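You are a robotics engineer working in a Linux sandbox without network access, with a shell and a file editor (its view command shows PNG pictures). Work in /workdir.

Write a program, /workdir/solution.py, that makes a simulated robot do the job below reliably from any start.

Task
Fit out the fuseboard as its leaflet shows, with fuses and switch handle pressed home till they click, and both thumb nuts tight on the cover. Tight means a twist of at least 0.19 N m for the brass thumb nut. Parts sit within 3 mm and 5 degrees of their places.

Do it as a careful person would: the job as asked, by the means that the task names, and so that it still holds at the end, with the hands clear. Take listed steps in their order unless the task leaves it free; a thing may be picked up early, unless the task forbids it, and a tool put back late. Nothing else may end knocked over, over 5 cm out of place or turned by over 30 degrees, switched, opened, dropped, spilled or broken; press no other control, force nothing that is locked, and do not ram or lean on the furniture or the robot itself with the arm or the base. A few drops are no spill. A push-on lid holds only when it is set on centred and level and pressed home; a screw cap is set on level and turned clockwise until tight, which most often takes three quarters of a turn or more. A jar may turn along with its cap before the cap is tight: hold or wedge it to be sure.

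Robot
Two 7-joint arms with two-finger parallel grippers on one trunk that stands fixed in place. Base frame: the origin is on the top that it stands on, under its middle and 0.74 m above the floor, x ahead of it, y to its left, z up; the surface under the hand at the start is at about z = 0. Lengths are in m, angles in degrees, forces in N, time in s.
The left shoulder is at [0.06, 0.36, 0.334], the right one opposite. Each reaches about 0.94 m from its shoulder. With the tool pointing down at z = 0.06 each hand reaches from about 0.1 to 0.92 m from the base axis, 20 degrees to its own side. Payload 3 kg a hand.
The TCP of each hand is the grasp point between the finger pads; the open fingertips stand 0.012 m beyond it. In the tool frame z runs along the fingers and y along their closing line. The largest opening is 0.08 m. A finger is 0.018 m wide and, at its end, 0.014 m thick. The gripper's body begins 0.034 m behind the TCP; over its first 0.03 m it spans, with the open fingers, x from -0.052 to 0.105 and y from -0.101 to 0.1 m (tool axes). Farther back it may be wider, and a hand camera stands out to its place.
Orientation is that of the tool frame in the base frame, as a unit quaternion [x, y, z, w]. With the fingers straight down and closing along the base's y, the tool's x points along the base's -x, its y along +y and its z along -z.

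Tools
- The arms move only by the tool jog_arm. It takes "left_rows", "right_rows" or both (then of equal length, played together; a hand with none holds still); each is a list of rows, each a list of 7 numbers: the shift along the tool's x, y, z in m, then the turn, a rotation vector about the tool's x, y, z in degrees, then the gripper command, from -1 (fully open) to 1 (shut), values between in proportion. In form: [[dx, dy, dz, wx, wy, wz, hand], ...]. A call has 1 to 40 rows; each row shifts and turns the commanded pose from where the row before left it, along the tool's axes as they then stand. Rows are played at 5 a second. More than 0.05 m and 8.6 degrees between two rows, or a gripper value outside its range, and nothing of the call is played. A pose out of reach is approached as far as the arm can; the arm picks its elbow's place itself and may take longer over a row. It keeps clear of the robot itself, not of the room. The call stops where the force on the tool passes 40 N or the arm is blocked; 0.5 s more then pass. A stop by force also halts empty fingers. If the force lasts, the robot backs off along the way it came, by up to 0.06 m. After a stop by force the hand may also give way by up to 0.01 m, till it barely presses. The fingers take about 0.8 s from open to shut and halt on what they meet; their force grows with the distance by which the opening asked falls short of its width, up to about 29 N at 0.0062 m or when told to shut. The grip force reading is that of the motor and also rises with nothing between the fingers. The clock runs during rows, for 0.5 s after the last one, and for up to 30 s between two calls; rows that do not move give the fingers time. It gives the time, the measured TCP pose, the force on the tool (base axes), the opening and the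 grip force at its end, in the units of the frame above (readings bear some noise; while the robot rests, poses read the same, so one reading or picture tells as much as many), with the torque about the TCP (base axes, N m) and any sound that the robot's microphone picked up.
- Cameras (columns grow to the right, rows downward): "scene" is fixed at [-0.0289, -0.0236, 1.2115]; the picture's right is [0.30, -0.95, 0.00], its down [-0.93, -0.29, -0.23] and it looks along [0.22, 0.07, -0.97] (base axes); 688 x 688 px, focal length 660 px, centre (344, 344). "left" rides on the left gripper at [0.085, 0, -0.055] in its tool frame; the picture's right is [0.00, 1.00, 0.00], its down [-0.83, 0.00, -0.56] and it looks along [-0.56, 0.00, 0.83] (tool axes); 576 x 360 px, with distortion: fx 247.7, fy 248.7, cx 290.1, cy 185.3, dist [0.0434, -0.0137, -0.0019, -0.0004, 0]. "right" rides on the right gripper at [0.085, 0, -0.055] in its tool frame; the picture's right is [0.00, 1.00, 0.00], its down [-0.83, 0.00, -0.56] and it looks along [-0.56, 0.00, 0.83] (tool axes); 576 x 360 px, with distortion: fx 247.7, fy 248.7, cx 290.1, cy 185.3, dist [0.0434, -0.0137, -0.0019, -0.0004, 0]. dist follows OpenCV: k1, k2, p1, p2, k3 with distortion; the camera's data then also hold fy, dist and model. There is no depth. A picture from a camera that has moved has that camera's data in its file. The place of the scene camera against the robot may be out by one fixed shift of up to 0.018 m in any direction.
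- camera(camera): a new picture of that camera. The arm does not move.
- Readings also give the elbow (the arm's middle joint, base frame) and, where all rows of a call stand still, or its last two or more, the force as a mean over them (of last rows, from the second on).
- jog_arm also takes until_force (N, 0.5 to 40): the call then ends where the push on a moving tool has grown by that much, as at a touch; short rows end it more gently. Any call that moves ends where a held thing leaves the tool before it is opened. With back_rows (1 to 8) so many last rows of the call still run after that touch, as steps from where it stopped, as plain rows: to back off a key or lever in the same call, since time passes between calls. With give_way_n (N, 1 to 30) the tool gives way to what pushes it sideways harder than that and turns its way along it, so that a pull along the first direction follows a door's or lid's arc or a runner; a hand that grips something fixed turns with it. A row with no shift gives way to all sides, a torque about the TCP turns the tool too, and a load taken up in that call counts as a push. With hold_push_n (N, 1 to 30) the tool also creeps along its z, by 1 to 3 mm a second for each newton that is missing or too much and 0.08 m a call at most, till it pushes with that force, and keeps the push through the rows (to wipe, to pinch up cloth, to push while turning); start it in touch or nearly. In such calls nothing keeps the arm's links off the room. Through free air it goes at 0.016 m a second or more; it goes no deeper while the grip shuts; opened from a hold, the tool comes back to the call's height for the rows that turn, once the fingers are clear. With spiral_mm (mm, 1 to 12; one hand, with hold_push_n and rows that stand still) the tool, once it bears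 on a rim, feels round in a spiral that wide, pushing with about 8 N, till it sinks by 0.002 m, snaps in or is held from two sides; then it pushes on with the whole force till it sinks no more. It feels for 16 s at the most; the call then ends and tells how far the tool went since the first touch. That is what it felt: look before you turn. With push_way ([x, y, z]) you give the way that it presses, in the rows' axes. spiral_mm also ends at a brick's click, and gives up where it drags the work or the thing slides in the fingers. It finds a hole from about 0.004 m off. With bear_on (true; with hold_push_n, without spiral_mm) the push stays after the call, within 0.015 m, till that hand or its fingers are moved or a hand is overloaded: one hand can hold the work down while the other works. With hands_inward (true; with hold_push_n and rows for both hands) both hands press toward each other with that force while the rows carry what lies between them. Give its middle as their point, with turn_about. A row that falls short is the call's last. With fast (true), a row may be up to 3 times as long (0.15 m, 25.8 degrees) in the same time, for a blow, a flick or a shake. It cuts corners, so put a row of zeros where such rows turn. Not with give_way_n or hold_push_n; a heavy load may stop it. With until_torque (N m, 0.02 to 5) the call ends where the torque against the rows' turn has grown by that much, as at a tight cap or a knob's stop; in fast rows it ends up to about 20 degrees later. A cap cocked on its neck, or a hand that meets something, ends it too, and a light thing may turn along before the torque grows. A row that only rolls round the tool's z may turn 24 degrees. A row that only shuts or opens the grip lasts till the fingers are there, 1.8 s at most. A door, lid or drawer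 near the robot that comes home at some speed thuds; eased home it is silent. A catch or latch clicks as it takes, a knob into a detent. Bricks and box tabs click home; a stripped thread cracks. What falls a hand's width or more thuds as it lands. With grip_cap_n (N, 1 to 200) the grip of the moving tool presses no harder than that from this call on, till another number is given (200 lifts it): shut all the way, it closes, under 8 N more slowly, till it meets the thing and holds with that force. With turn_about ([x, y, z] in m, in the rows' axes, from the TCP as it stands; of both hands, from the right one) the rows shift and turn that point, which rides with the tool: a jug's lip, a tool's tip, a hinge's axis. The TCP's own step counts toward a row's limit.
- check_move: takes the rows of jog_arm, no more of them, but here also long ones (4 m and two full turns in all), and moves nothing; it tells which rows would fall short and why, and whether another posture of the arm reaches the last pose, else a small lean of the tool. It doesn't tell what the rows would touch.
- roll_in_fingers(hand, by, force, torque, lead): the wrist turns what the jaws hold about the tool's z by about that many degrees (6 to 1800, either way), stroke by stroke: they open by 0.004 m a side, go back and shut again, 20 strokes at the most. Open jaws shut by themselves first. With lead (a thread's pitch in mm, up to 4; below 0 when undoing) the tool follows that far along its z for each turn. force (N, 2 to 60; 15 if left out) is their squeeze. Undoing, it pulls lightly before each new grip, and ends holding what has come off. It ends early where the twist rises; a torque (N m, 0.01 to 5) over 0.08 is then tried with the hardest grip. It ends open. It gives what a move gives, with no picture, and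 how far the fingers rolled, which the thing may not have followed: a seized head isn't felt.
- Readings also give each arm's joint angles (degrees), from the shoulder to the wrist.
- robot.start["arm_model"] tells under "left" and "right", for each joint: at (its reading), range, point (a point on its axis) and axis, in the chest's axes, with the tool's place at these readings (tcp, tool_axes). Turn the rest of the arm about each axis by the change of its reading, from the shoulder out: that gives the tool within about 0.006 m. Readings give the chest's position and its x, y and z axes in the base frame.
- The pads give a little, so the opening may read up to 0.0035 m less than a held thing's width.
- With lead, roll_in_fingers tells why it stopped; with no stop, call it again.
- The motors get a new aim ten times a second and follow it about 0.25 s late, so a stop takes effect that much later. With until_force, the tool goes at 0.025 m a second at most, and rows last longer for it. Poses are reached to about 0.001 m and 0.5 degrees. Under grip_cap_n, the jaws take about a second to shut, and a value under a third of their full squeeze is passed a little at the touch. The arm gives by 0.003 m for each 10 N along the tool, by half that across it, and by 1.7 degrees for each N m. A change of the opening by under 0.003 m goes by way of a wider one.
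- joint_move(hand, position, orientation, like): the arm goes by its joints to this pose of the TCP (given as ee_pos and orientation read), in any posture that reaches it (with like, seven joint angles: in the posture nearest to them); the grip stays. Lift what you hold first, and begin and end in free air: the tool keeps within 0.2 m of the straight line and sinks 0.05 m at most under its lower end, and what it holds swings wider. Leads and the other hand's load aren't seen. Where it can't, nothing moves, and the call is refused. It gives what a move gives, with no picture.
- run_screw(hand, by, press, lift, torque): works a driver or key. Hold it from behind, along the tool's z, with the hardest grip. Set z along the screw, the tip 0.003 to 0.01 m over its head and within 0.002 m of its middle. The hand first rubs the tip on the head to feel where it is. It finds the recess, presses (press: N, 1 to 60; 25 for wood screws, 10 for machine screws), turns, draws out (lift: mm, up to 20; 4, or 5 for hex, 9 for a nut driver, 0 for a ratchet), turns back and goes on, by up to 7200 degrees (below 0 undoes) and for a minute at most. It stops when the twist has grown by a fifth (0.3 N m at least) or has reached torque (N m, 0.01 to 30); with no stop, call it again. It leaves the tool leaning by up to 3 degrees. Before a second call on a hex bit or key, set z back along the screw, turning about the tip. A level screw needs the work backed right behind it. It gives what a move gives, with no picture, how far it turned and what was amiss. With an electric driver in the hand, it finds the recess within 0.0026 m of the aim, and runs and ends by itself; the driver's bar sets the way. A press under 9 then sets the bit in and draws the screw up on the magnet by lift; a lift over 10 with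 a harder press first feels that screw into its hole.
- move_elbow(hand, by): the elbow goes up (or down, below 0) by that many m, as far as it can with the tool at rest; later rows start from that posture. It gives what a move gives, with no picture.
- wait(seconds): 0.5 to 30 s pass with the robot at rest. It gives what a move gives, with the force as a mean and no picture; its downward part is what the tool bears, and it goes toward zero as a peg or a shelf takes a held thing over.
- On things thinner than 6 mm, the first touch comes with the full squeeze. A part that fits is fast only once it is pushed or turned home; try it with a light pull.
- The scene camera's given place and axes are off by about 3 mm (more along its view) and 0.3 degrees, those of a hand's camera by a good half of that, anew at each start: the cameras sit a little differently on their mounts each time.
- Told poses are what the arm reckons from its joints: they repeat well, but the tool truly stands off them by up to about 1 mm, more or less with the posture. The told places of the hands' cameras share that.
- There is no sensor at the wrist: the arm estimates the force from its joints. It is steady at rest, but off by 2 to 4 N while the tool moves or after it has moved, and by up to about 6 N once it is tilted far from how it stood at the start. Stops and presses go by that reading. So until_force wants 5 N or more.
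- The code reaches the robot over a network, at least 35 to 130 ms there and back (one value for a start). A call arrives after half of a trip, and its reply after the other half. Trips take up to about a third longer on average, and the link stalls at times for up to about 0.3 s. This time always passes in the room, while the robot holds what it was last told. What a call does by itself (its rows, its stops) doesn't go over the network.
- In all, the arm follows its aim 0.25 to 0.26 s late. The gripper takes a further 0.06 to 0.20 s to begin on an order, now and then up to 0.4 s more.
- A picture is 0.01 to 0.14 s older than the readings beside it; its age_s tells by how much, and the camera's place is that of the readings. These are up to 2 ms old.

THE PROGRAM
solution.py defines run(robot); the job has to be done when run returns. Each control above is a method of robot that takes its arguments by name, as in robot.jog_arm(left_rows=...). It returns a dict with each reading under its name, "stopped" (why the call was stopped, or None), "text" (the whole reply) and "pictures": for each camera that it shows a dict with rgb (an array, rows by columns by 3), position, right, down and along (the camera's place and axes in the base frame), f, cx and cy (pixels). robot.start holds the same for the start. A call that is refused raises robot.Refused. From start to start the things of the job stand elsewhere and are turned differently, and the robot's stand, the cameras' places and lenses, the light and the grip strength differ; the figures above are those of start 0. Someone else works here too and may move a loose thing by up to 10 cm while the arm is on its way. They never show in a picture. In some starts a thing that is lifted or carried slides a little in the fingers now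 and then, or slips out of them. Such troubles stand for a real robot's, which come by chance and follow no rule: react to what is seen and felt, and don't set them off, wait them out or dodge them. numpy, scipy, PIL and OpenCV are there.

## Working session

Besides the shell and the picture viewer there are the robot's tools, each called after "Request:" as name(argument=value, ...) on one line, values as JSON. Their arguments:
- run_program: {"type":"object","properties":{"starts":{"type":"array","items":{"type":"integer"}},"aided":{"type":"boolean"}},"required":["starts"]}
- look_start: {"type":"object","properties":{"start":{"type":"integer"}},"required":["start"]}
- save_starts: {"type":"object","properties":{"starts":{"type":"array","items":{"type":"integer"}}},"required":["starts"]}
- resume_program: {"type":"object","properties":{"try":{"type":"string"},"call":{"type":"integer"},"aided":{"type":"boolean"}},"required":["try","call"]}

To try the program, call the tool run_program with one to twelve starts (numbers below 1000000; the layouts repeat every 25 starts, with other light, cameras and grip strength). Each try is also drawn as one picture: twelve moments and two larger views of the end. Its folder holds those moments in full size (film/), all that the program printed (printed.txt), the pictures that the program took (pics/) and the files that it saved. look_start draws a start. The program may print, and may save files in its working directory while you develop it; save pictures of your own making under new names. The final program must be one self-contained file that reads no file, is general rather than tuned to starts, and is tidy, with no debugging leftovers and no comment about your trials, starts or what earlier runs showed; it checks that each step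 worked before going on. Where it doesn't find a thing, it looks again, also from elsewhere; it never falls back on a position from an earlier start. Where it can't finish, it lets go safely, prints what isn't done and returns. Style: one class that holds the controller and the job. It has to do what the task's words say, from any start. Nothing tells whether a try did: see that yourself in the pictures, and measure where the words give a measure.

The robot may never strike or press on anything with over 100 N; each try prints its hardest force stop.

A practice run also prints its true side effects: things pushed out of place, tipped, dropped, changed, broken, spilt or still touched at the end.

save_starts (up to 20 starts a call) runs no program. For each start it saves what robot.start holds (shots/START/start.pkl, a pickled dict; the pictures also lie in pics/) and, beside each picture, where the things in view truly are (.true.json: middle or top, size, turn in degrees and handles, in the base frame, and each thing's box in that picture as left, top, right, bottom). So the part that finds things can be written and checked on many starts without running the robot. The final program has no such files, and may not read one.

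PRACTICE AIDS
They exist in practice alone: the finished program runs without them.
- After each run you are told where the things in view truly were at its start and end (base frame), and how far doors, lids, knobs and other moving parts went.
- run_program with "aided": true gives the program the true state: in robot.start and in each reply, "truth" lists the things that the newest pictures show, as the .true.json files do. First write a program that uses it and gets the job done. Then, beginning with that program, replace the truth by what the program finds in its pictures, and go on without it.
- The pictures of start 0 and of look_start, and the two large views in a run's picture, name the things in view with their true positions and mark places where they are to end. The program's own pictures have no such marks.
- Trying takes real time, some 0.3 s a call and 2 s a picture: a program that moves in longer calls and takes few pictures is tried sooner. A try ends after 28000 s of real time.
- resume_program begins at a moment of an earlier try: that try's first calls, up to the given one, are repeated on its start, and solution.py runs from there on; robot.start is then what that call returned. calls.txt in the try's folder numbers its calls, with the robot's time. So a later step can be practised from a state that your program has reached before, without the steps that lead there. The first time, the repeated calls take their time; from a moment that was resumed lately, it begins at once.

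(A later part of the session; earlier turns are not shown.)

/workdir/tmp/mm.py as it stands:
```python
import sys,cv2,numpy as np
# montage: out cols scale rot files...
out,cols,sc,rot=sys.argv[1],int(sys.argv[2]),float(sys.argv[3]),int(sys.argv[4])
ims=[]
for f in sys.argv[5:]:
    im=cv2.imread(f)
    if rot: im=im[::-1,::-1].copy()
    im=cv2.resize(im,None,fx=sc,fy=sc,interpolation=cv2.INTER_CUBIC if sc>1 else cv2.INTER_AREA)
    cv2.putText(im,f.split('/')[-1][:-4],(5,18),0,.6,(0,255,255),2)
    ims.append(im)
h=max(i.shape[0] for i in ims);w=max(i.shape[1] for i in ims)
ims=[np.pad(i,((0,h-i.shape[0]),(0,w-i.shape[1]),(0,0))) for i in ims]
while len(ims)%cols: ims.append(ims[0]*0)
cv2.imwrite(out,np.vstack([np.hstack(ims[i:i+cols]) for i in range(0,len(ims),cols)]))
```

View /workdir/tmp/a.png

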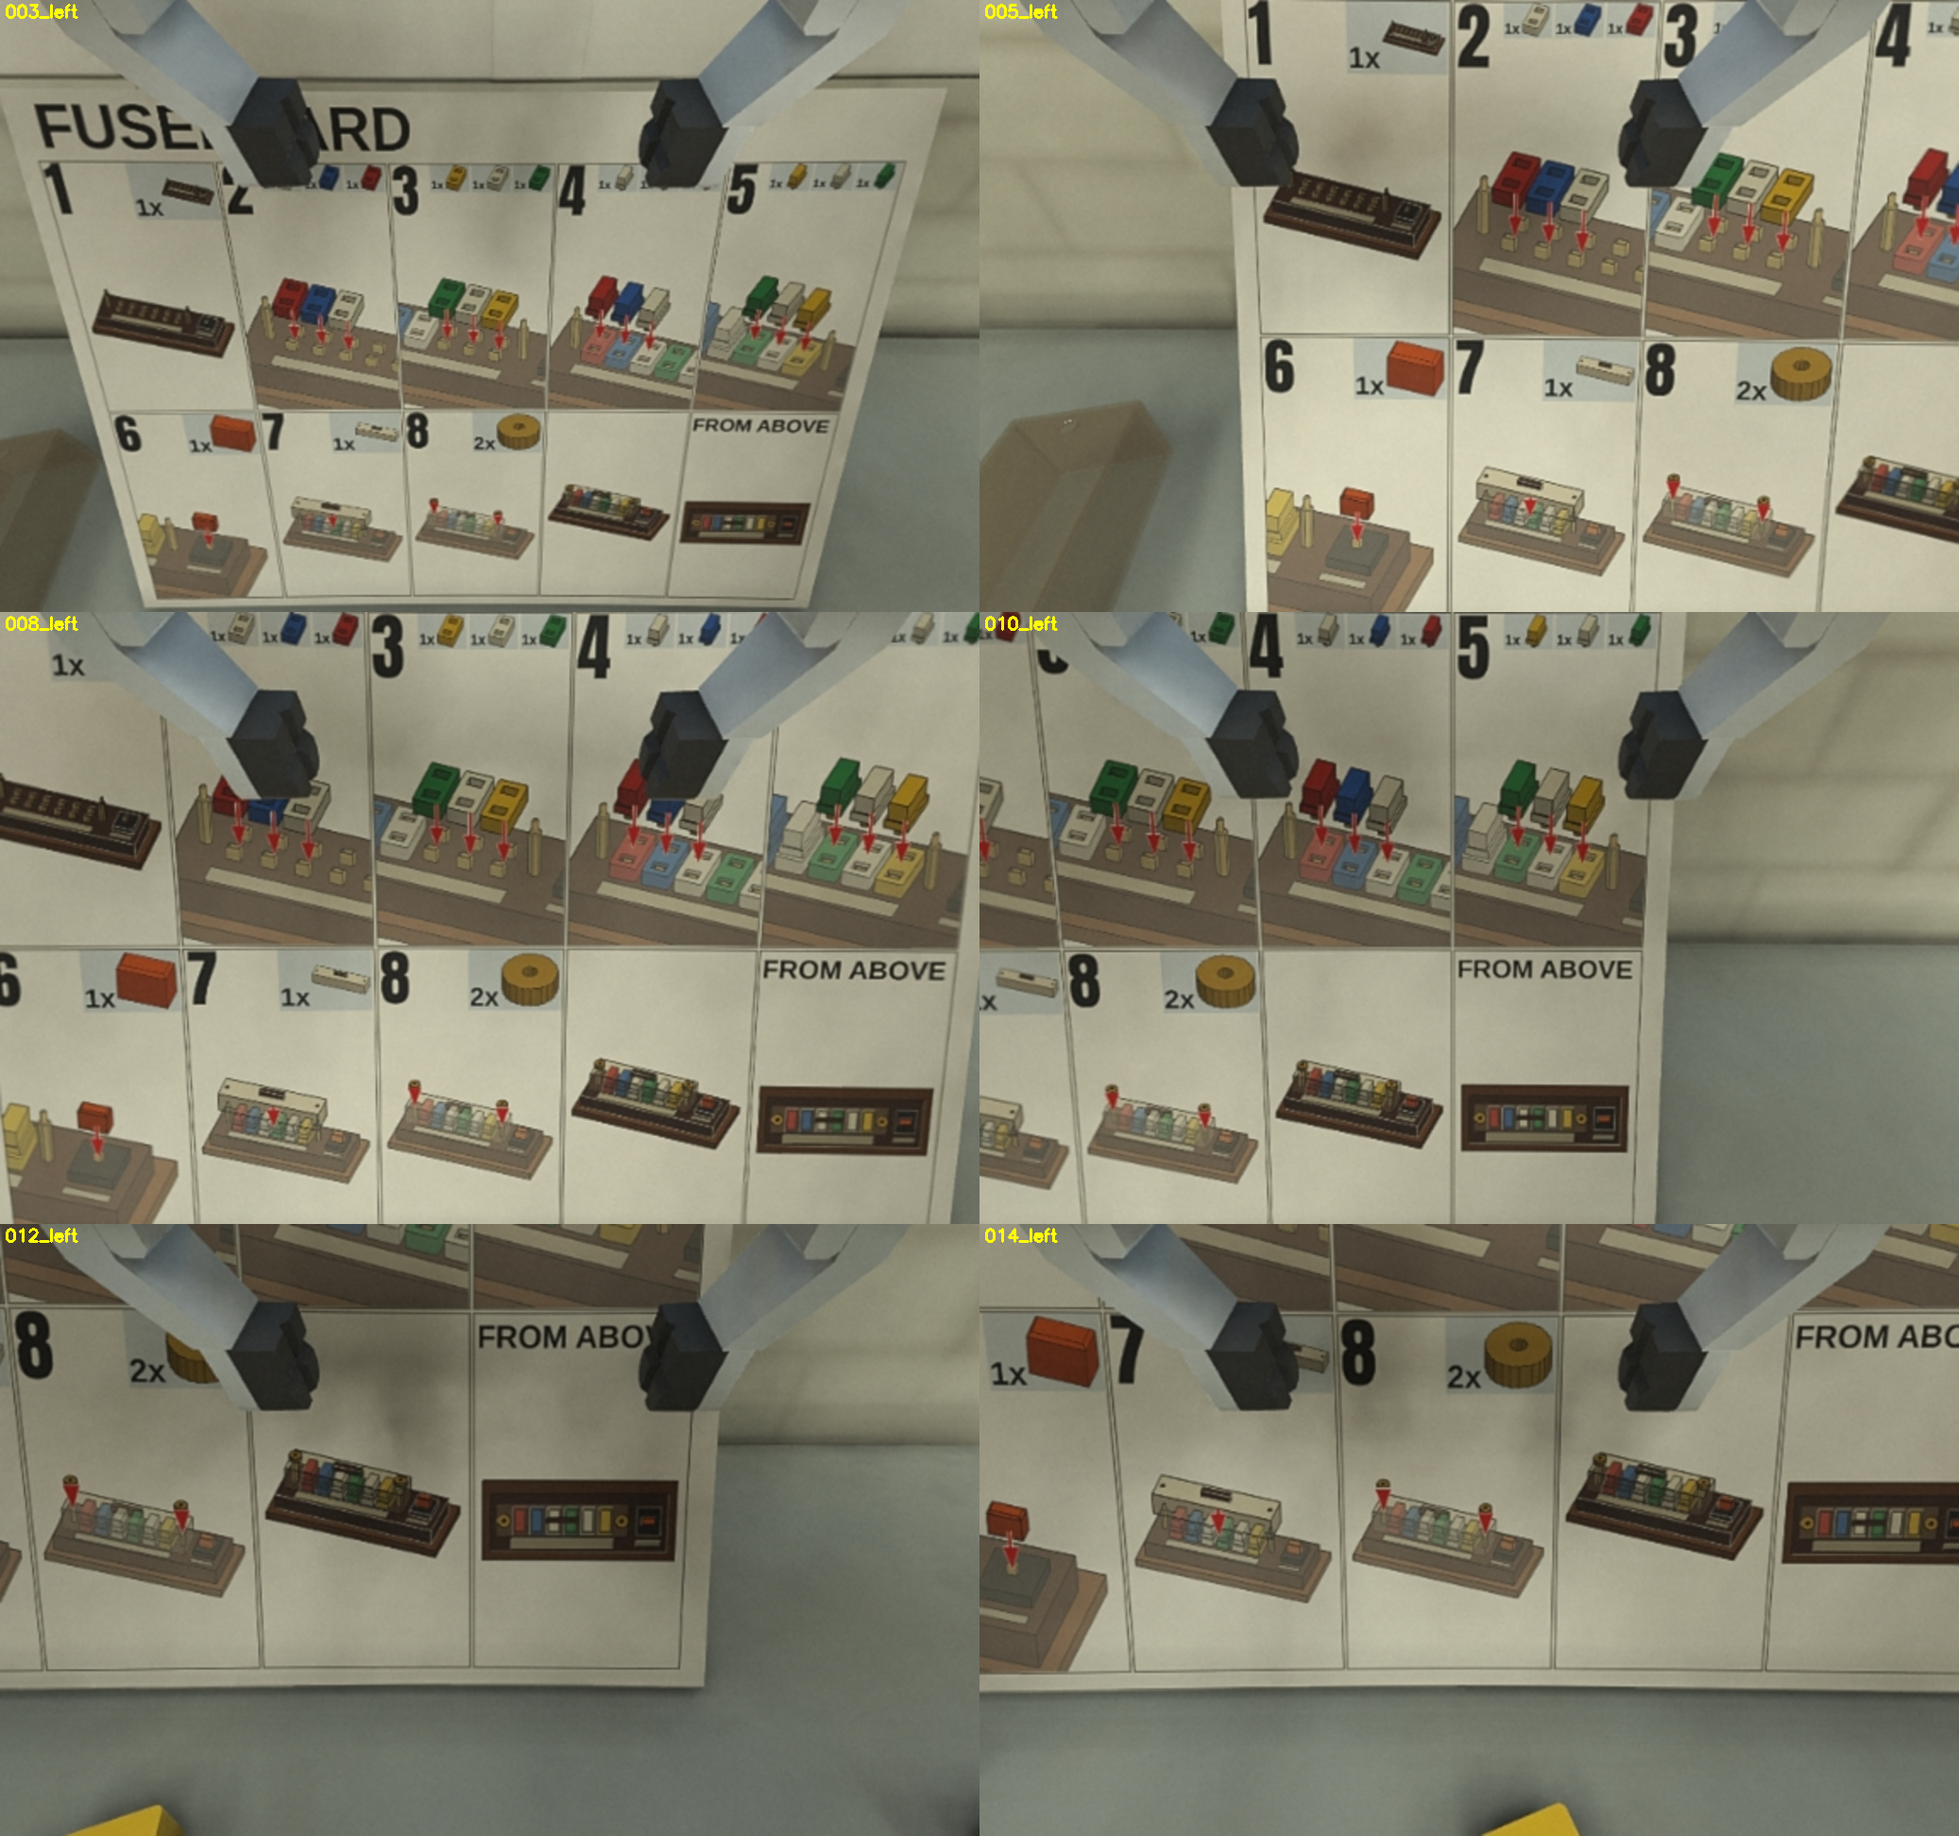

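View /workdir/tmp/b.png

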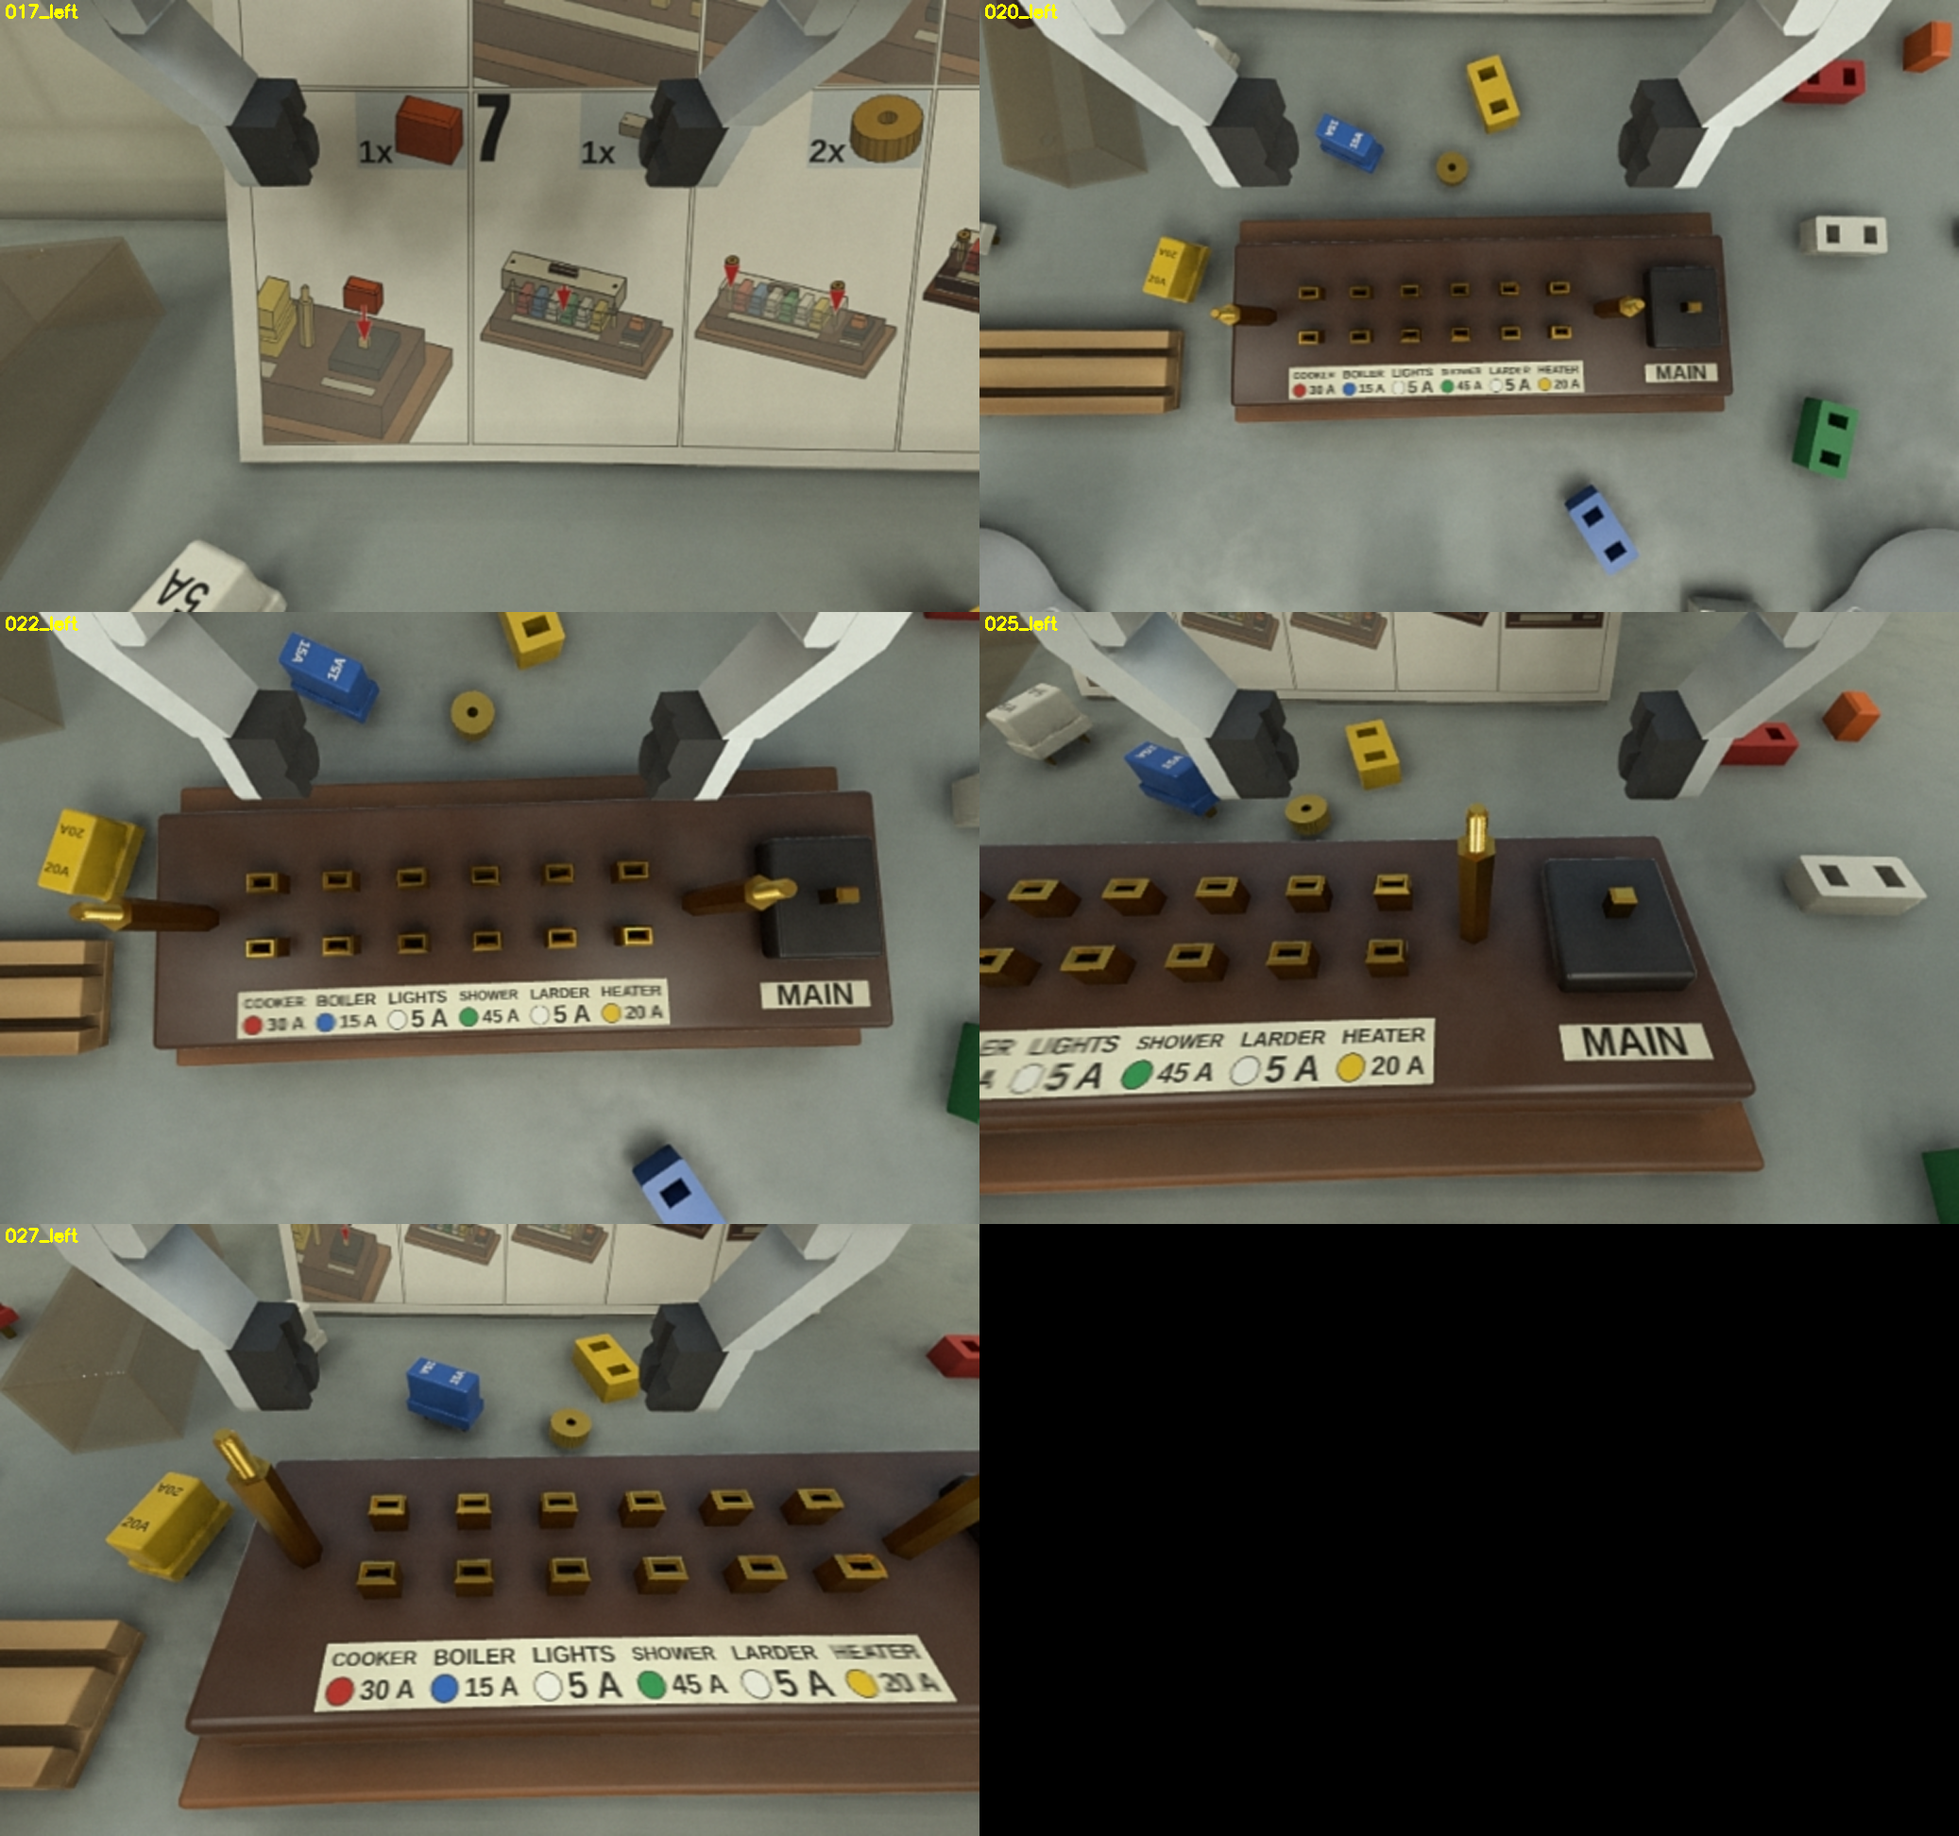

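```bash
cd /workdir; mkdir -p dev; cat > dev/base.py <<'E'
import numpy as np, time, pickle, cv2
from scipy.spatial.transform import Rotation as Rot
np.set_printoptions(precision=4,suppress=True,linewidth=160)
def down(yaw=0,pitch=0,roll=0):
    return Rot.from_euler('z',yaw,degrees=True)*Rot.from_euler('y',pitch,degrees=True)*Rot.from_euler('x',roll,degrees=True)*Rot.from_quat([0,1,0,0])
CAMP=np.array([0.085,0,-0.055]); CAMA=np.array([-0.5616,0,0.8274])
def view(target,dist,yaw,pitch):
    R=down(yaw,pitch)
    return np.array(target)-R.apply(CAMA)*dist-R.apply(CAMP),R
class Dev:
    def __init__(s,robot):
        s.robot=robot; s.r=robot.start; s.g={'left':-1,'right':-1}; s.n=0; s.log=[]
        s.cmd={h:s.pose(h) for h in('left','right')}
    def pose(s,h): return np.array(s.r[h+'_ee_pos']), Rot.from_quat(s.r[h+'_orientation'])
    def rows(s,h,p1,R1,step=0.045,astep=8,fromcmd=False):
        p0,R0=s.cmd[h] if fromcmd else s.pose(h)
        d=np.array(p1)-p0; w=(R0.inv()*R1).as_rotvec()
        n=int(max(1,np.ceil(np.linalg.norm(d)/step),np.ceil(np.degrees(np.linalg.norm(w))/astep)))
        rows=[]
        for i in range(n):
            R=R0*Rot.from_rotvec(w*i/n)
            rows.append([*map(float,R.inv().apply(d/n)),*map(float,np.degrees(w/n)),s.g[h]])
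        return rows
    def jog(s,h,rows,**k):
        s.r=s.robot.jog_arm(**{h+'_rows':rows},**k); s.log.append({a:b for a,b in s.r.items() if a!='pictures'})
        return s.r
    def extra(s):
        keep=[l for l in s.r['text'].split('\n') if not l.startswith(('left_','right_','chest','clock')) and 'joints allow' not in l]
        return keep
    def say(s,h,tag=''):
        r=s.r
        print(tag,h,r['clock'],r[h+'_ee_pos'],r[h+'_orientation'],'F',r[h+'_wrist_force'],'T',r[h+'_wrist_torque'],'w',r[h+'_width'],r[h+'_finger_force'],r['stopped'],s.extra())
    def go(s,h,p,R,step=0.045,astep=8,still=0,fromcmd=False,quiet=False,**k):
        rows=s.rows(h,p,R,step,astep,fromcmd)+[[0]*6+[s.g[h]]]*still
        s.jog(h,rows,**k); s.cmd[h]=(np.array(p),R)
        q,Q=s.pose(h)
        if not quiet: print('go',h,np.array(p),'err mm',((q-p)*1000).round(1),'deg',np.degrees((Q*R.inv()).as_rotvec()).round(2),'q',s.r[h+'_joint angles'],'F',s.r[h+'_wrist_force'],s.r['stopped'],s.extra())
    def grip(s,h,g,n=1,**k):
        s.g[h]=g; s.jog(h,[[0]*6+[g]]*n,**k); s.say(h,'grip')
    def shot(s,c,name=''):
        r=s.robot.camera(camera=c)
        d=dict(r['pictures'][c]); d['cam']=c; d['truth']=r.get('truth'); d['read']={a:b for a,b in s.r.items() if a not in('pictures','truth')}
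        pickle.dump(d,open(f'{s.n:03d}_{name}.pkl','wb')); s.n+=1
        return d
E
cat > dev/e1.py <<'E'
def run(robot):
    d=Dev(robot)
    d.go('right',[0.45,-0.45,0.35],down())
    h='left'
    def V(t,dist,yaw,pitch,name):
        d.go(h,*view(t,dist,yaw,pitch),still=2,fromcmd=True); d.shot(h,name)
    d.go(h,[0.35,0.0,0.3],down(),fromcmd=True)
    for t,dist,yaw,pitch in [([.288,-.015,.05],.30,0,30),([.288,-.015,.05],.21,0,30),([.288,.07,.05],.19,0,30),([.288,-.12,.05],.19,0,30),
        ([.288,-.12,.06],.2,0,-10),([.288,-.02,.06],.2,0,-10),([.288,.08,.06],.2,0,-10),([.288,-.015,.05],.28,-45,0),([.288,-.015,.05],.28,-90,0),([.288,-.12,.05],.2,-90,15),([.288,.06,.05],.2,-90,15),([.288,-.015,.05],.28,-135,10),([.288,-.015,.05],.25,-179,20),([.288,-.015,.05],.25,-179,0)]:
        V(t,dist,yaw,pitch,'board')
    d.go(h,[0.33,0.0,0.3],down(-90),fromcmd=True)
    d.go(h,[0.33,0.0,0.3],down(0),fromcmd=True)
    V([.288,-.015,.05],.28,45,10,'board')
    V([.288,-.015,.05],.28,80,10,'board')
    d.go(h,[0.4,0.05,0.3],down(0),fromcmd=True)
    # very close, low
    d.go(h,[0.31,0.02,0.10],down(0,0),still=2,fromcmd=True); d.shot(h,'clip')
    d.go(h,[0.31,0.02,0.2],down(0,0),fromcmd=True)
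    # carrier blue
    for dist,yaw,pitch in [(.15,-25,30),(.15,-25,0),(.17,-70,5),(.17,-115,5),(.17,-160,5)]:
        V([.417,.085,.02],dist+.02,yaw,pitch,'carrier')
    d.go(h,[0.42,0.05,0.22],down(-90,0),fromcmd=True)
    for dist,yaw,pitch in [(.16,-70,25),(.17,-70,0),(.16,0,0),(.15,20,20)]:
        V([.44,-.01,.01],dist,yaw,pitch,'shieldnut')
    d.go(h,[0.42,0.2,0.25],down(0,0),fromcmd=True)
    for dist,yaw,pitch in [(.25,0,30),(.25,0,0),(.25,-45,5),(.25,-80,5),(.22,-80,30),(.25,-130,10)]:
        V([.512,.308,.04],dist,yaw,pitch,'cover')
    d.go(h,[0.42,0.3,0.3],down(0,0),fromcmd=True)
    V([.27,.3,.02],.28,0,30,'rest')
    V([.27,.3,.02],.25,-90,15,'rest')
    h='right'
    for dist,yaw,pitch in [(.15,0,30),(.14,0,0),(.14,45,0),(.14,90,0),(.14,135,0)]:
        V([.505,-.374,.012],dist,yaw,pitch,'handle')
    for dist,yaw,pitch in [(.13,90,20),(.12,90,0),(.12,45,0),(.12,0,0),(.14,0,30)]:
        V([.352,-.33,.008],dist,yaw,pitch,'wshield')
    d.go(h,[0.4,-0.3,0.3],down(0,0),fromcmd=True)
    V([.0,-.0,.05],.45,135,0,'pole')
    V([.0,-.0,.25],.45,135,-25,'pole')
    d.go(h,[0.4,-0.1,0.3],down(170,0),fromcmd=True)
    V([.0,-.0,.05],.4,179,0,'pole')
    V([.0,-.0,.05],.35,179,20,'pole')
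    pickle.dump(d.log,open('log.pkl','wb'))
E
cat dev/base.py dev/e1.py > solution.py
```

```text
(no output)
```

Request:
run_program(starts=[4])

```text
start 4: the program ran to its end; ended at 129 s after 107 calls; force stops 0; side effects: none; picture: runs/005_start4/film.png
truly, at the start (base frame, m): spare fuseboard middle [0.288, -0.015, 0.06], turned -88.0 degrees; red fuse shield middle [0.478, -0.291, 0.008], turned -2.0 degrees; blue fuse shield middle [0.13, -0.107, 0.008], turned -57.0 degrees; white fuse shield middle [0.064, -0.198, 0.008], turned 176.0 degrees; green fuse shield middle [0.199, -0.277, 0.008], turned 74.0 degrees; white fuse shield middle [0.352, -0.3, 0.008], turned -1.0 degrees; yellow fuse shield middle [0.466, -0.026, 0.008], turned 109.0 degrees; clear fuse cover middle [0.512, 0.308, 0.033], turned -167.0 degrees; red fuse carrier middle [0.511, 0.431, 0.02], turned -23.0 degrees; blue fuse carrier middle [0.417, 0.085, 0.02], turned -25.0 degrees; white fuse carrier middle [0.347, 0.375, 0.02], turned -12.0 degrees; white fuse carrier middle [0.474, 0.194, 0.02], turned 68.0 degrees; yellow fuse carrier middle [0.32, 0.208, 0.02], turned 74.0 degrees; main switch handle middle [0.505, -0.374, 0.012], turned -5.0 degrees; brass thumb nut middle [0.353, -0.408, 0.007], turned -74.0 degrees; brass thumb nut middle [0.404, 0.007, 0.007], turned -134.0 degrees
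truly, at the end (base frame, m): spare fuseboard middle [0.288, -0.015, 0.06], turned -88.0 degrees; red fuse shield middle [0.478, -0.291, 0.008], turned -2.0 degrees; blue fuse shield middle [0.13, -0.107, 0.008], turned -57.0 degrees; white fuse shield middle [0.064, -0.198, 0.008], turned 176.0 degrees; green fuse shield middle [0.199, -0.277, 0.008], turned 74.0 degrees; yellow fuse shield middle [0.466, -0.026, 0.008], turned 109.0 degrees; clear fuse cover middle [0.512, 0.308, 0.033], turned -167.0 degrees; red fuse carrier middle [0.511, 0.431, 0.02], turned -23.0 degrees; blue fuse carrier middle [0.417, 0.085, 0.02], turned -25.0 degrees; white fuse carrier middle [0.347, 0.375, 0.02], turned -12.0 degrees; green fuse carrier middle [0.086, 0.488, 0.011], turned -32.0 degrees; white fuse carrier middle [0.474, 0.194, 0.02], turned 68.0 degrees; yellow fuse carrier middle [0.32, 0.208, 0.02], turned 74.0 degrees; main switch handle middle [0.505, -0.374, 0.012], turned -5.0 degrees; brass thumb nut middle [0.353, -0.408, 0.007], turned -74.0 degrees; brass thumb nut middle [0.404, 0.007, 0.007], turned -134.0 degrees
.2, 18.7, -1.9] F [1.7, -0.8, -0.3] None []
go right [ 0.5095 -0.3695  0.0728] err mm [0.1 0.3 0.3] deg [-0.21 -0.09  0.18] q [-9.7, 15.1, 7.4, 146.4, -6.6, 18.6, -41.4] F [1.1, -1.3, 0.5] None []
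go right [ 0.505  -0.3676  0.0728] err mm [0.  0.  0.5] deg [0.24 0.08 0.16] q [-19.5, 15.2, 16.2, 147.0, -12.3, 18.9, -82.4] F [1.6, -1.6, -0.9] None []
go right [ 0.5005 -0.3695  0.0728] err mm [ 0.  -0.1  0.4] deg [0.04 0.11 0.08] q [-28.8, 15.7, 24.0, 147.5, -19.6, 19.3, -122.2] F [1.1, -0.1, -1.5] None []
go right [ 0.352  -0.3008  0.0533] err mm [ 0.4 -0.2  0.4] deg [-0.12 -0.24  0.04] q [5.6, 6.0, 6.3, 164.1, -56.7, 24.6, -23.3] F [1.3, -2.3, -0.8] None []
go right [ 0.352  -0.3124  0.0523] err mm [ 0.  -0.2  0.6] deg [-0.08  0.08  0.  ] q [-13.0, 6.2, 13.7, 171.2, -29.2, 3.3, -60.2] F [0.2, -0.1, -1.1] None []
go right [ 0.3645 -0.3175  0.0523] err mm [-0.4 -0.1  0. ] deg [0.17 0.19 0.18] q [-5.9, 6.7, 9.3, 170.2, -14.9, 3.5, -27.0] F [0.3, -1.3, 0.1] None []
go right [ 0.3696 -0.33    0.0523] err mm [ 0.2 -0.2  0.2] deg [0.11 0.23 0.11] q [2.7, 6.7, 2.1, 169.9, -1.9, 3.6, 6.6] F [0.0, -0.5, -0.5] None []
go right [ 0.3879 -0.33    0.0575] err mm [-0.2  0.1  1.1] deg [ 0.17 -0.09  0.19] q [-0.5, 14.1, 4.6, 147.7, 1.3, 48.1, 2.8] F [0.1, -2.2, -1.1] None []
go right [ 0.4 -0.3  0.3] err mm [-0.5 -0.3  1.1] deg [0.11 0.   0.  ] q [1.1, -35.2, 8.7, 156.6, 6.0, 58.4, 5.0] F [1.7, -1.9, -0.3] None []
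go right [ 0.1186 -0.1186  0.3673] err mm [-0.5 -0.4  1.5] deg [-0.06  0.15  0.08] q [62.0, -61.1, 11.1, 160.0, 9.9, 80.9, -69.3] F [0.3, -1.8, -1.5] None []
go right [ 0.2023 -0.2023  0.4667] err mm [-0.  -0.4  1. ] deg [-0.04 -0.25  0.19] q [57.1, -67.0, -17.9, 149.1, 8.3, 94.7, -84.9] F [0.8, -1.2, -1.4] None []
go right [ 0.4 -0.1  0.3] err mm [0.  0.2 1. ] deg [-0.21  0.25  0.36] q [70.3, -21.5, -31.6, 142.8, -13.3, 56.9, -122.3] F [-0.1, -2.3, -0.6] None []
go right [ 0.1396 -0.0024  0.326 ] err mm [ 50.  -19.7  -4.2] deg [-0.   -0.34 -1.75] q [81.1, -33.4, -11.2, 151.9, -7.5, 61.1, -101.9] F [1.9, -1.8, -0.8] None ['right hand out of reach, approached as far as the arm can: row 6 (row 6: the arm would meet the other arm; short by 0.015 m and 0.0 degrees)']
go right [ 0.0246 -0.0004  0.3086] err mm [166.  -21.6  13.2] deg [ 0.65 19.99 -1.73] q [81.1, -33.3, -11.5, 151.9, -7.2, 61.1, -102.3] F [0.1, -1.9, -0.8] None ['right hand out of reach, approached as far as the arm can: row 1 (row 1: the arm would meet the other arm; short by 0.039 m and 7.0 degrees)']
```

```bash
cd /workdir; cut -c1-230 runs/005_start4/printed.txt | head -44; python3 tmp/mm.py tmp/a.png 4 0.88 1 $(ls runs/005_start4/pics/*left.png | sed -n 2,18p);python3 tmp/mm.py tmp/b.png 4 0.88 1 $(ls runs/005_start4/pics/*left.png | sed -n 19,40p); python3 tmp/mm.py tmp/c.png 4 0.88 1 $(ls runs/005_start4/pics/*right.png | sed -n 2,40p)
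```

```text
go right [ 0.45 -0.45  0.35] err mm [-0.3 -0.2  0.6] deg [ 0.23  0.   -0.11] q [-5.9, -26.9, -6.5, 143.0, -3.1, 63.9, -10.3] F [0.2, 0.6, -0.3] None []
go left [0.35 0.   0.3 ] err mm [-0.8  0.4 -0.4] deg [ 0.   -0.23  0.  ] q [30.3, -13.4, 20.3, 137.6, 5.4, 54.9, 47.0] F [-0.3, -0.3, 0.0] None []
go left [ 0.3123 -0.015   0.2591] err mm [-0.6 -0.1  0. ] deg [-0.17 -0.2  -0.19] q [30.7, 0.4, 17.0, 128.3, 22.4, 73.7, 36.8] F [-0.1, 2.1, -0.6] None []
go left [ 0.3189 -0.015   0.1693] err mm [-0.1  0.8  0.2] deg [0.06 0.13 0.22] q [30.8, 10.3, 17.1, 131.1, 21.7, 61.7, 34.2] F [-0.2, 2.8, 0.1] None []
go left [0.3203 0.07   0.1494] err mm [-0.5  0.3 -0.1] deg [0.06 0.13 0.22] q [26.5, 4.5, 14.0, 142.1, 21.3, 58.8, 25.8] F [-1.0, 1.7, 0.2] None []
go left [ 0.3203 -0.12    0.1494] err mm [-0.5  0.8  0. ] deg [-0.05  0.02  0.25] q [36.3, 24.7, 19.4, 114.5, 18.8, 61.1, 43.5] F [-0.4, 2.9, -0.1] None []
go left [ 0.2419 -0.12    0.1641] err mm [-0.2  0.2  0.1] deg [ 0.01  0.02 -0.11] q [56.9, 8.8, 13.5, 136.3, -21.1, 33.5, 87.5] F [-0.1, -0.6, -0.9] None []
go left [ 0.2419 -0.02    0.1641] err mm [ 0.3 -0.1  0.1] deg [ 0.01  0.13 -0.11] q [53.4, -4.7, 12.1, 154.3, -17.7, 27.3, 80.9] F [-0.5, -0.6, 0.6] None []
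go left [0.2419 0.08   0.1641] err mm [ 0.2  0.4 -0.1] deg [ 0.01  0.13 -0.11] q [53.5, -19.7, 4.8, 170.6, -16.4, 24.6, 72.6] F [0.7, 0.6, -1.0] None []
go left [0.2369 0.0361 0.2267] err mm [-0.2 -0.1  0. ] deg [ 0.09  0.21 -0.03] q [70.1, -22.0, -9.4, 158.6, -4.9, 43.4, 20.0] F [-0.6, 0.6, 0.3] None []
go left [0.288  0.0572 0.2267] err mm [ 0.  -0.3  0.2] deg [ 0.08  0.08 -0.  ] q [74.5, -21.5, -22.7, 156.9, -11.7, 43.8, -28.3] F [-0.6, -0.6, -0.5] None []
go left [ 0.288  -0.1222  0.1638] err mm [-0.5  0.2 -0.3] deg [0.03 0.08 0.01] q [83.1, 18.5, -17.3, 119.4, -0.7, 56.6, -23.6] F [0.4, 1.1, -1.0] None []
go left [0.288  0.0578 0.1638] err mm [-0.2  0.8  0.3] deg [-0.13  0.08  0.01] q [76.5, -5.6, -21.2, 151.0, -14.0, 47.5, -23.6] F [-0.9, -0.1, -0.1] None []
go left [0.3166 0.0136 0.2365] err mm [-0.6  0.3 -0.2] deg [ 0.01 -0.18  0.19] q [81.6, -12.0, -25.3, 145.8, -20.1, 49.0, -64.0] F [-0.1, 0.5, -1.1] None []
go left [ 0.2881 -0.015   0.2116] err mm [-0.3  0.3  0.2] deg [ 0.18  0.08 -0.04] q [82.7, -10.4, -21.5, 151.4, -39.2, 35.3, -86.0] F [-0.4, -1.0, -0.5] None []
go left [ 0.3434 -0.014   0.2019] err mm [0.2 0.3 0.4] deg [0.23 0.   0.03] q [84.7, -2.0, -32.0, 142.0, -1.9, 39.9, -124.8] F [-0.9, 0.0, -0.3] None []
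go left [0.33 0.   0.3 ] err mm [0.2 0.2 0.3] deg [-0.16 -0.    0.16] q [77.4, -15.9, -23.5, 139.7, -7.6, 55.2, -30.9] F [-0.2, 0.6, -0.6] None []
go left [0.33 0.   0.3 ] err mm [0.1 0.3 0.5] deg [0.   0.11 0.23] q [66.0, -14.9, -12.5, 139.6, -3.8, 55.1, 56.3] F [-0.4, -0.3, -0.4] None []
go left [ 0.2594 -0.0436  0.2365] err mm [-0.3  0.6  0.2] deg [0.19 0.27 0.07] q [66.3, -9.8, -5.0, 146.0, 13.4, 42.0, 96.6] F [-0.3, 0.6, -0.3] None []
go left [ 0.281  -0.0549  0.2365] err mm [-0.3 -0.   0.4] deg [0.08 0.1  0.06] q [3.6, -14.9, 57.8, 144.6, 30.6, 39.5, 118.2] F [-0.6, 0.6, 0.5] None []
go left [0.4  0.05 0.3 ] err mm [0.2 0.5 0.4] deg [ 0.   -0.11  0.  ] q [6.3, -15.7, 34.8, 137.7, 10.7, 55.7, 34.0] F [-0.4, -0.4, -0.4] None []
go left [0.31 0.02 0.1 ] err mm [0.3 0.2 0.7] deg [ 0.11 -0.11  0.23] q [10.6, 9.6, 39.8, 151.7, -17.1, 21.8, 66.3] F [0.7, 1.1, -0.6] None []
go left [0.31 0.02 0.2 ] err mm [ 0.1  0.6 -0.1] deg [ 0.   -0.11  0.34] q [10.1, -12.4, 45.0, 150.7, 13.8, 38.9, 43.8] F [0.3, 0.2, -1.1] None []
go left [0.4476 0.0707 0.0994] err mm [-0.3  1.   0.1] deg [0.07 0.02 0.23] q [2.5, 31.0, 33.7, 117.0, -11.6, 67.2, 19.3] F [-0.8, 1.8, -0.3] None []
go left [0.4075 0.0894 0.1057] err mm [0.1 0.8 0.1] deg [ 0.14  0.09 -0.07] q [-0.5, 10.5, 35.7, 148.5, -15.4, 23.9, 23.8] F [-0.1, 0.4, -1.1] None []
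go left [0.4127 0.0969 0.1237] err mm [-0.7  0.7  0.7] deg [ 0.14 -0.2  -0.03] q [-6.4, 8.5, 42.2, 145.9, -16.1, 32.9, -20.4] F [0.0, 1.2, -0.7] None []
go left [0.4224 0.0965 0.1237] err mm [-0.2  0.3  0.5] deg [ 0.22 -0.02 -0.  ] q [-10.2, 9.6, 44.9, 145.9, -24.1, 30.4, -59.4] F [-0.3, 0.3, -0.5] None []
go left [0.4289 0.0893 0.1237] err mm [-0.5  0.1  0.7] deg [ 0.18 -0.09 -0.05] q [-18.7, 12.1, 52.2, 146.1, -31.6, 26.8, -99.1] F [-1.6, 0.1, 0.4] None []
go left [0.42 0.05 0.22] err mm [-0.2 -0.1  0.4] deg [-0.08 -0.08  0.16] q [-16.4, -5.6, 57.3, 140.3, 7.0, 42.8, -54.1] F [-0.6, 0.7, -0.1] None []
go left [ 0.4497 -0.0366  0.0822] err mm [-0.1  0.7 -0.1] deg [0.27 0.17 0.13] q [15.0, 42.1, 37.4, 103.9, -34.3, 71.3, 0.1] F [-0.6, 0.6, -0.2] None []
go left [ 0.4364 -0.0002  0.0957] err mm [-0.6  0.7  0.6] deg [ 0.28 -0.2  -0.05] q [-2.0, 27.1, 43.2, 131.4, -35.2, 33.3, -1.6] F [-0.9, 1.1, -0.8] None []
go left [ 0.4351 -0.01    0.0874] err mm [-0.2  0.4  0.6] deg [0.11 0.   0.  ] q [12.7, 24.6, 29.8, 131.0, -24.8, 29.7, 62.0] F [0.0, 0.9, -0.4] None []
go left [ 0.4629 -0.0017  0.0747] err mm [-0.7  0.5  0.7] deg [ 0.17 -0.09  0.09] q [1.4, 34.4, 36.6, 120.6, -5.2, 42.6, 59.2] F [-0.4, 1.5, -0.5] None []
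go left [0.42 0.2  0.25] err mm [ 0.2 -0.3  1.4] deg [0.23 0.   0.23] q [-11.3, -24.4, 36.1, 152.3, 18.4, 49.4, 10.3] F [-1.2, 0.4, -0.2] None []
go left [0.5399 0.308  0.1992] err mm [-0.6  0.6  1.5] deg [0.14 0.02 0.08] q [-22.0, 17.9, 28.8, 115.4, -4.8, 78.7, 10.3] F [-1.5, 2.2, -0.8] None []
go left [0.4566 0.308  0.1919] err mm [-0.6  0.4  1.1] deg [ 0.34 -0.11  0.23] q [-21.2, -13.3, 30.2, 155.0, 10.6, 37.0, 0.1] F [0.0, 0.8, 0.3] None []
go left [0.4823 0.3377 0.1961] err mm [-0.6  0.4  1.1] deg [ 0.13 -0.09  0.03] q [-19.7, -7.6, 24.0, 148.4, -0.5, 42.2, -40.7] F [0.0, 1.2, -0.1] None []
go left [0.5047 0.3493 0.1961] err mm [-0.3  0.2  1.4] deg [0.12 0.14 0.16] q [-18.1, -4.8, 20.8, 146.1, -5.1, 39.7, -73.4] F [0.4, -0.1, 0.6] None []
go left [0.5172 0.2783 0.1693] err mm [-0.9  0.3  0.9] deg [ 0.13 -0.04  0.23] q [-13.0, 10.3, 31.8, 132.6, -36.7, 60.6, -36.0] F [-0.1, 1.0, -0.6] None []
go left [0.5301 0.3296 0.1992] err mm [-1.1  0.9  1.1] deg [ 0.32 -0.12  0.16] q [-20.6, -3.5, 25.7, 145.9, -13.3, 32.0, -113.8] F [0.1, -0.5, -0.8] None []
go left [0.42 0.3  0.3 ] err mm [-1.  -0.1  0.8] deg [0.11 0.11 0.23] q [-26.1, -36.8, 34.2, 152.8, 22.5, 61.1, -8.8] F [0.7, 0.6, -1.3] None []
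go left [0.2958 0.3    0.2091] err mm [-1.2  0.   0.9] deg [0.25 0.13 0.05] q [-24.8, -29.8, 37.1, 160.4, 19.6, 76.7, -6.2] F [-0.2, 2.7, -0.6] None []
go left [0.27   0.3142 0.181 ] err mm [ 3.3 -1.5  4.2] deg [ 1.65  1.28 10.15] q [-31.6, -98.6, 80.2, 173.9, 64.5, 95.9, -107.8] F [0.1, 1.1, -1.1] None ['left hand out of reach, approached as far as the arm can: row 11 (row 11: j
go right [ 0.5402 -0.374   0.0715] err mm [-0.   0.3  0.6] deg [ 0.19 -0.2  -0.17] q [-0.7, 29.2, -0.8, 117.3, -0.2, 63.4, -1.2] F [1.0, -1.9, -0.8] None []
```

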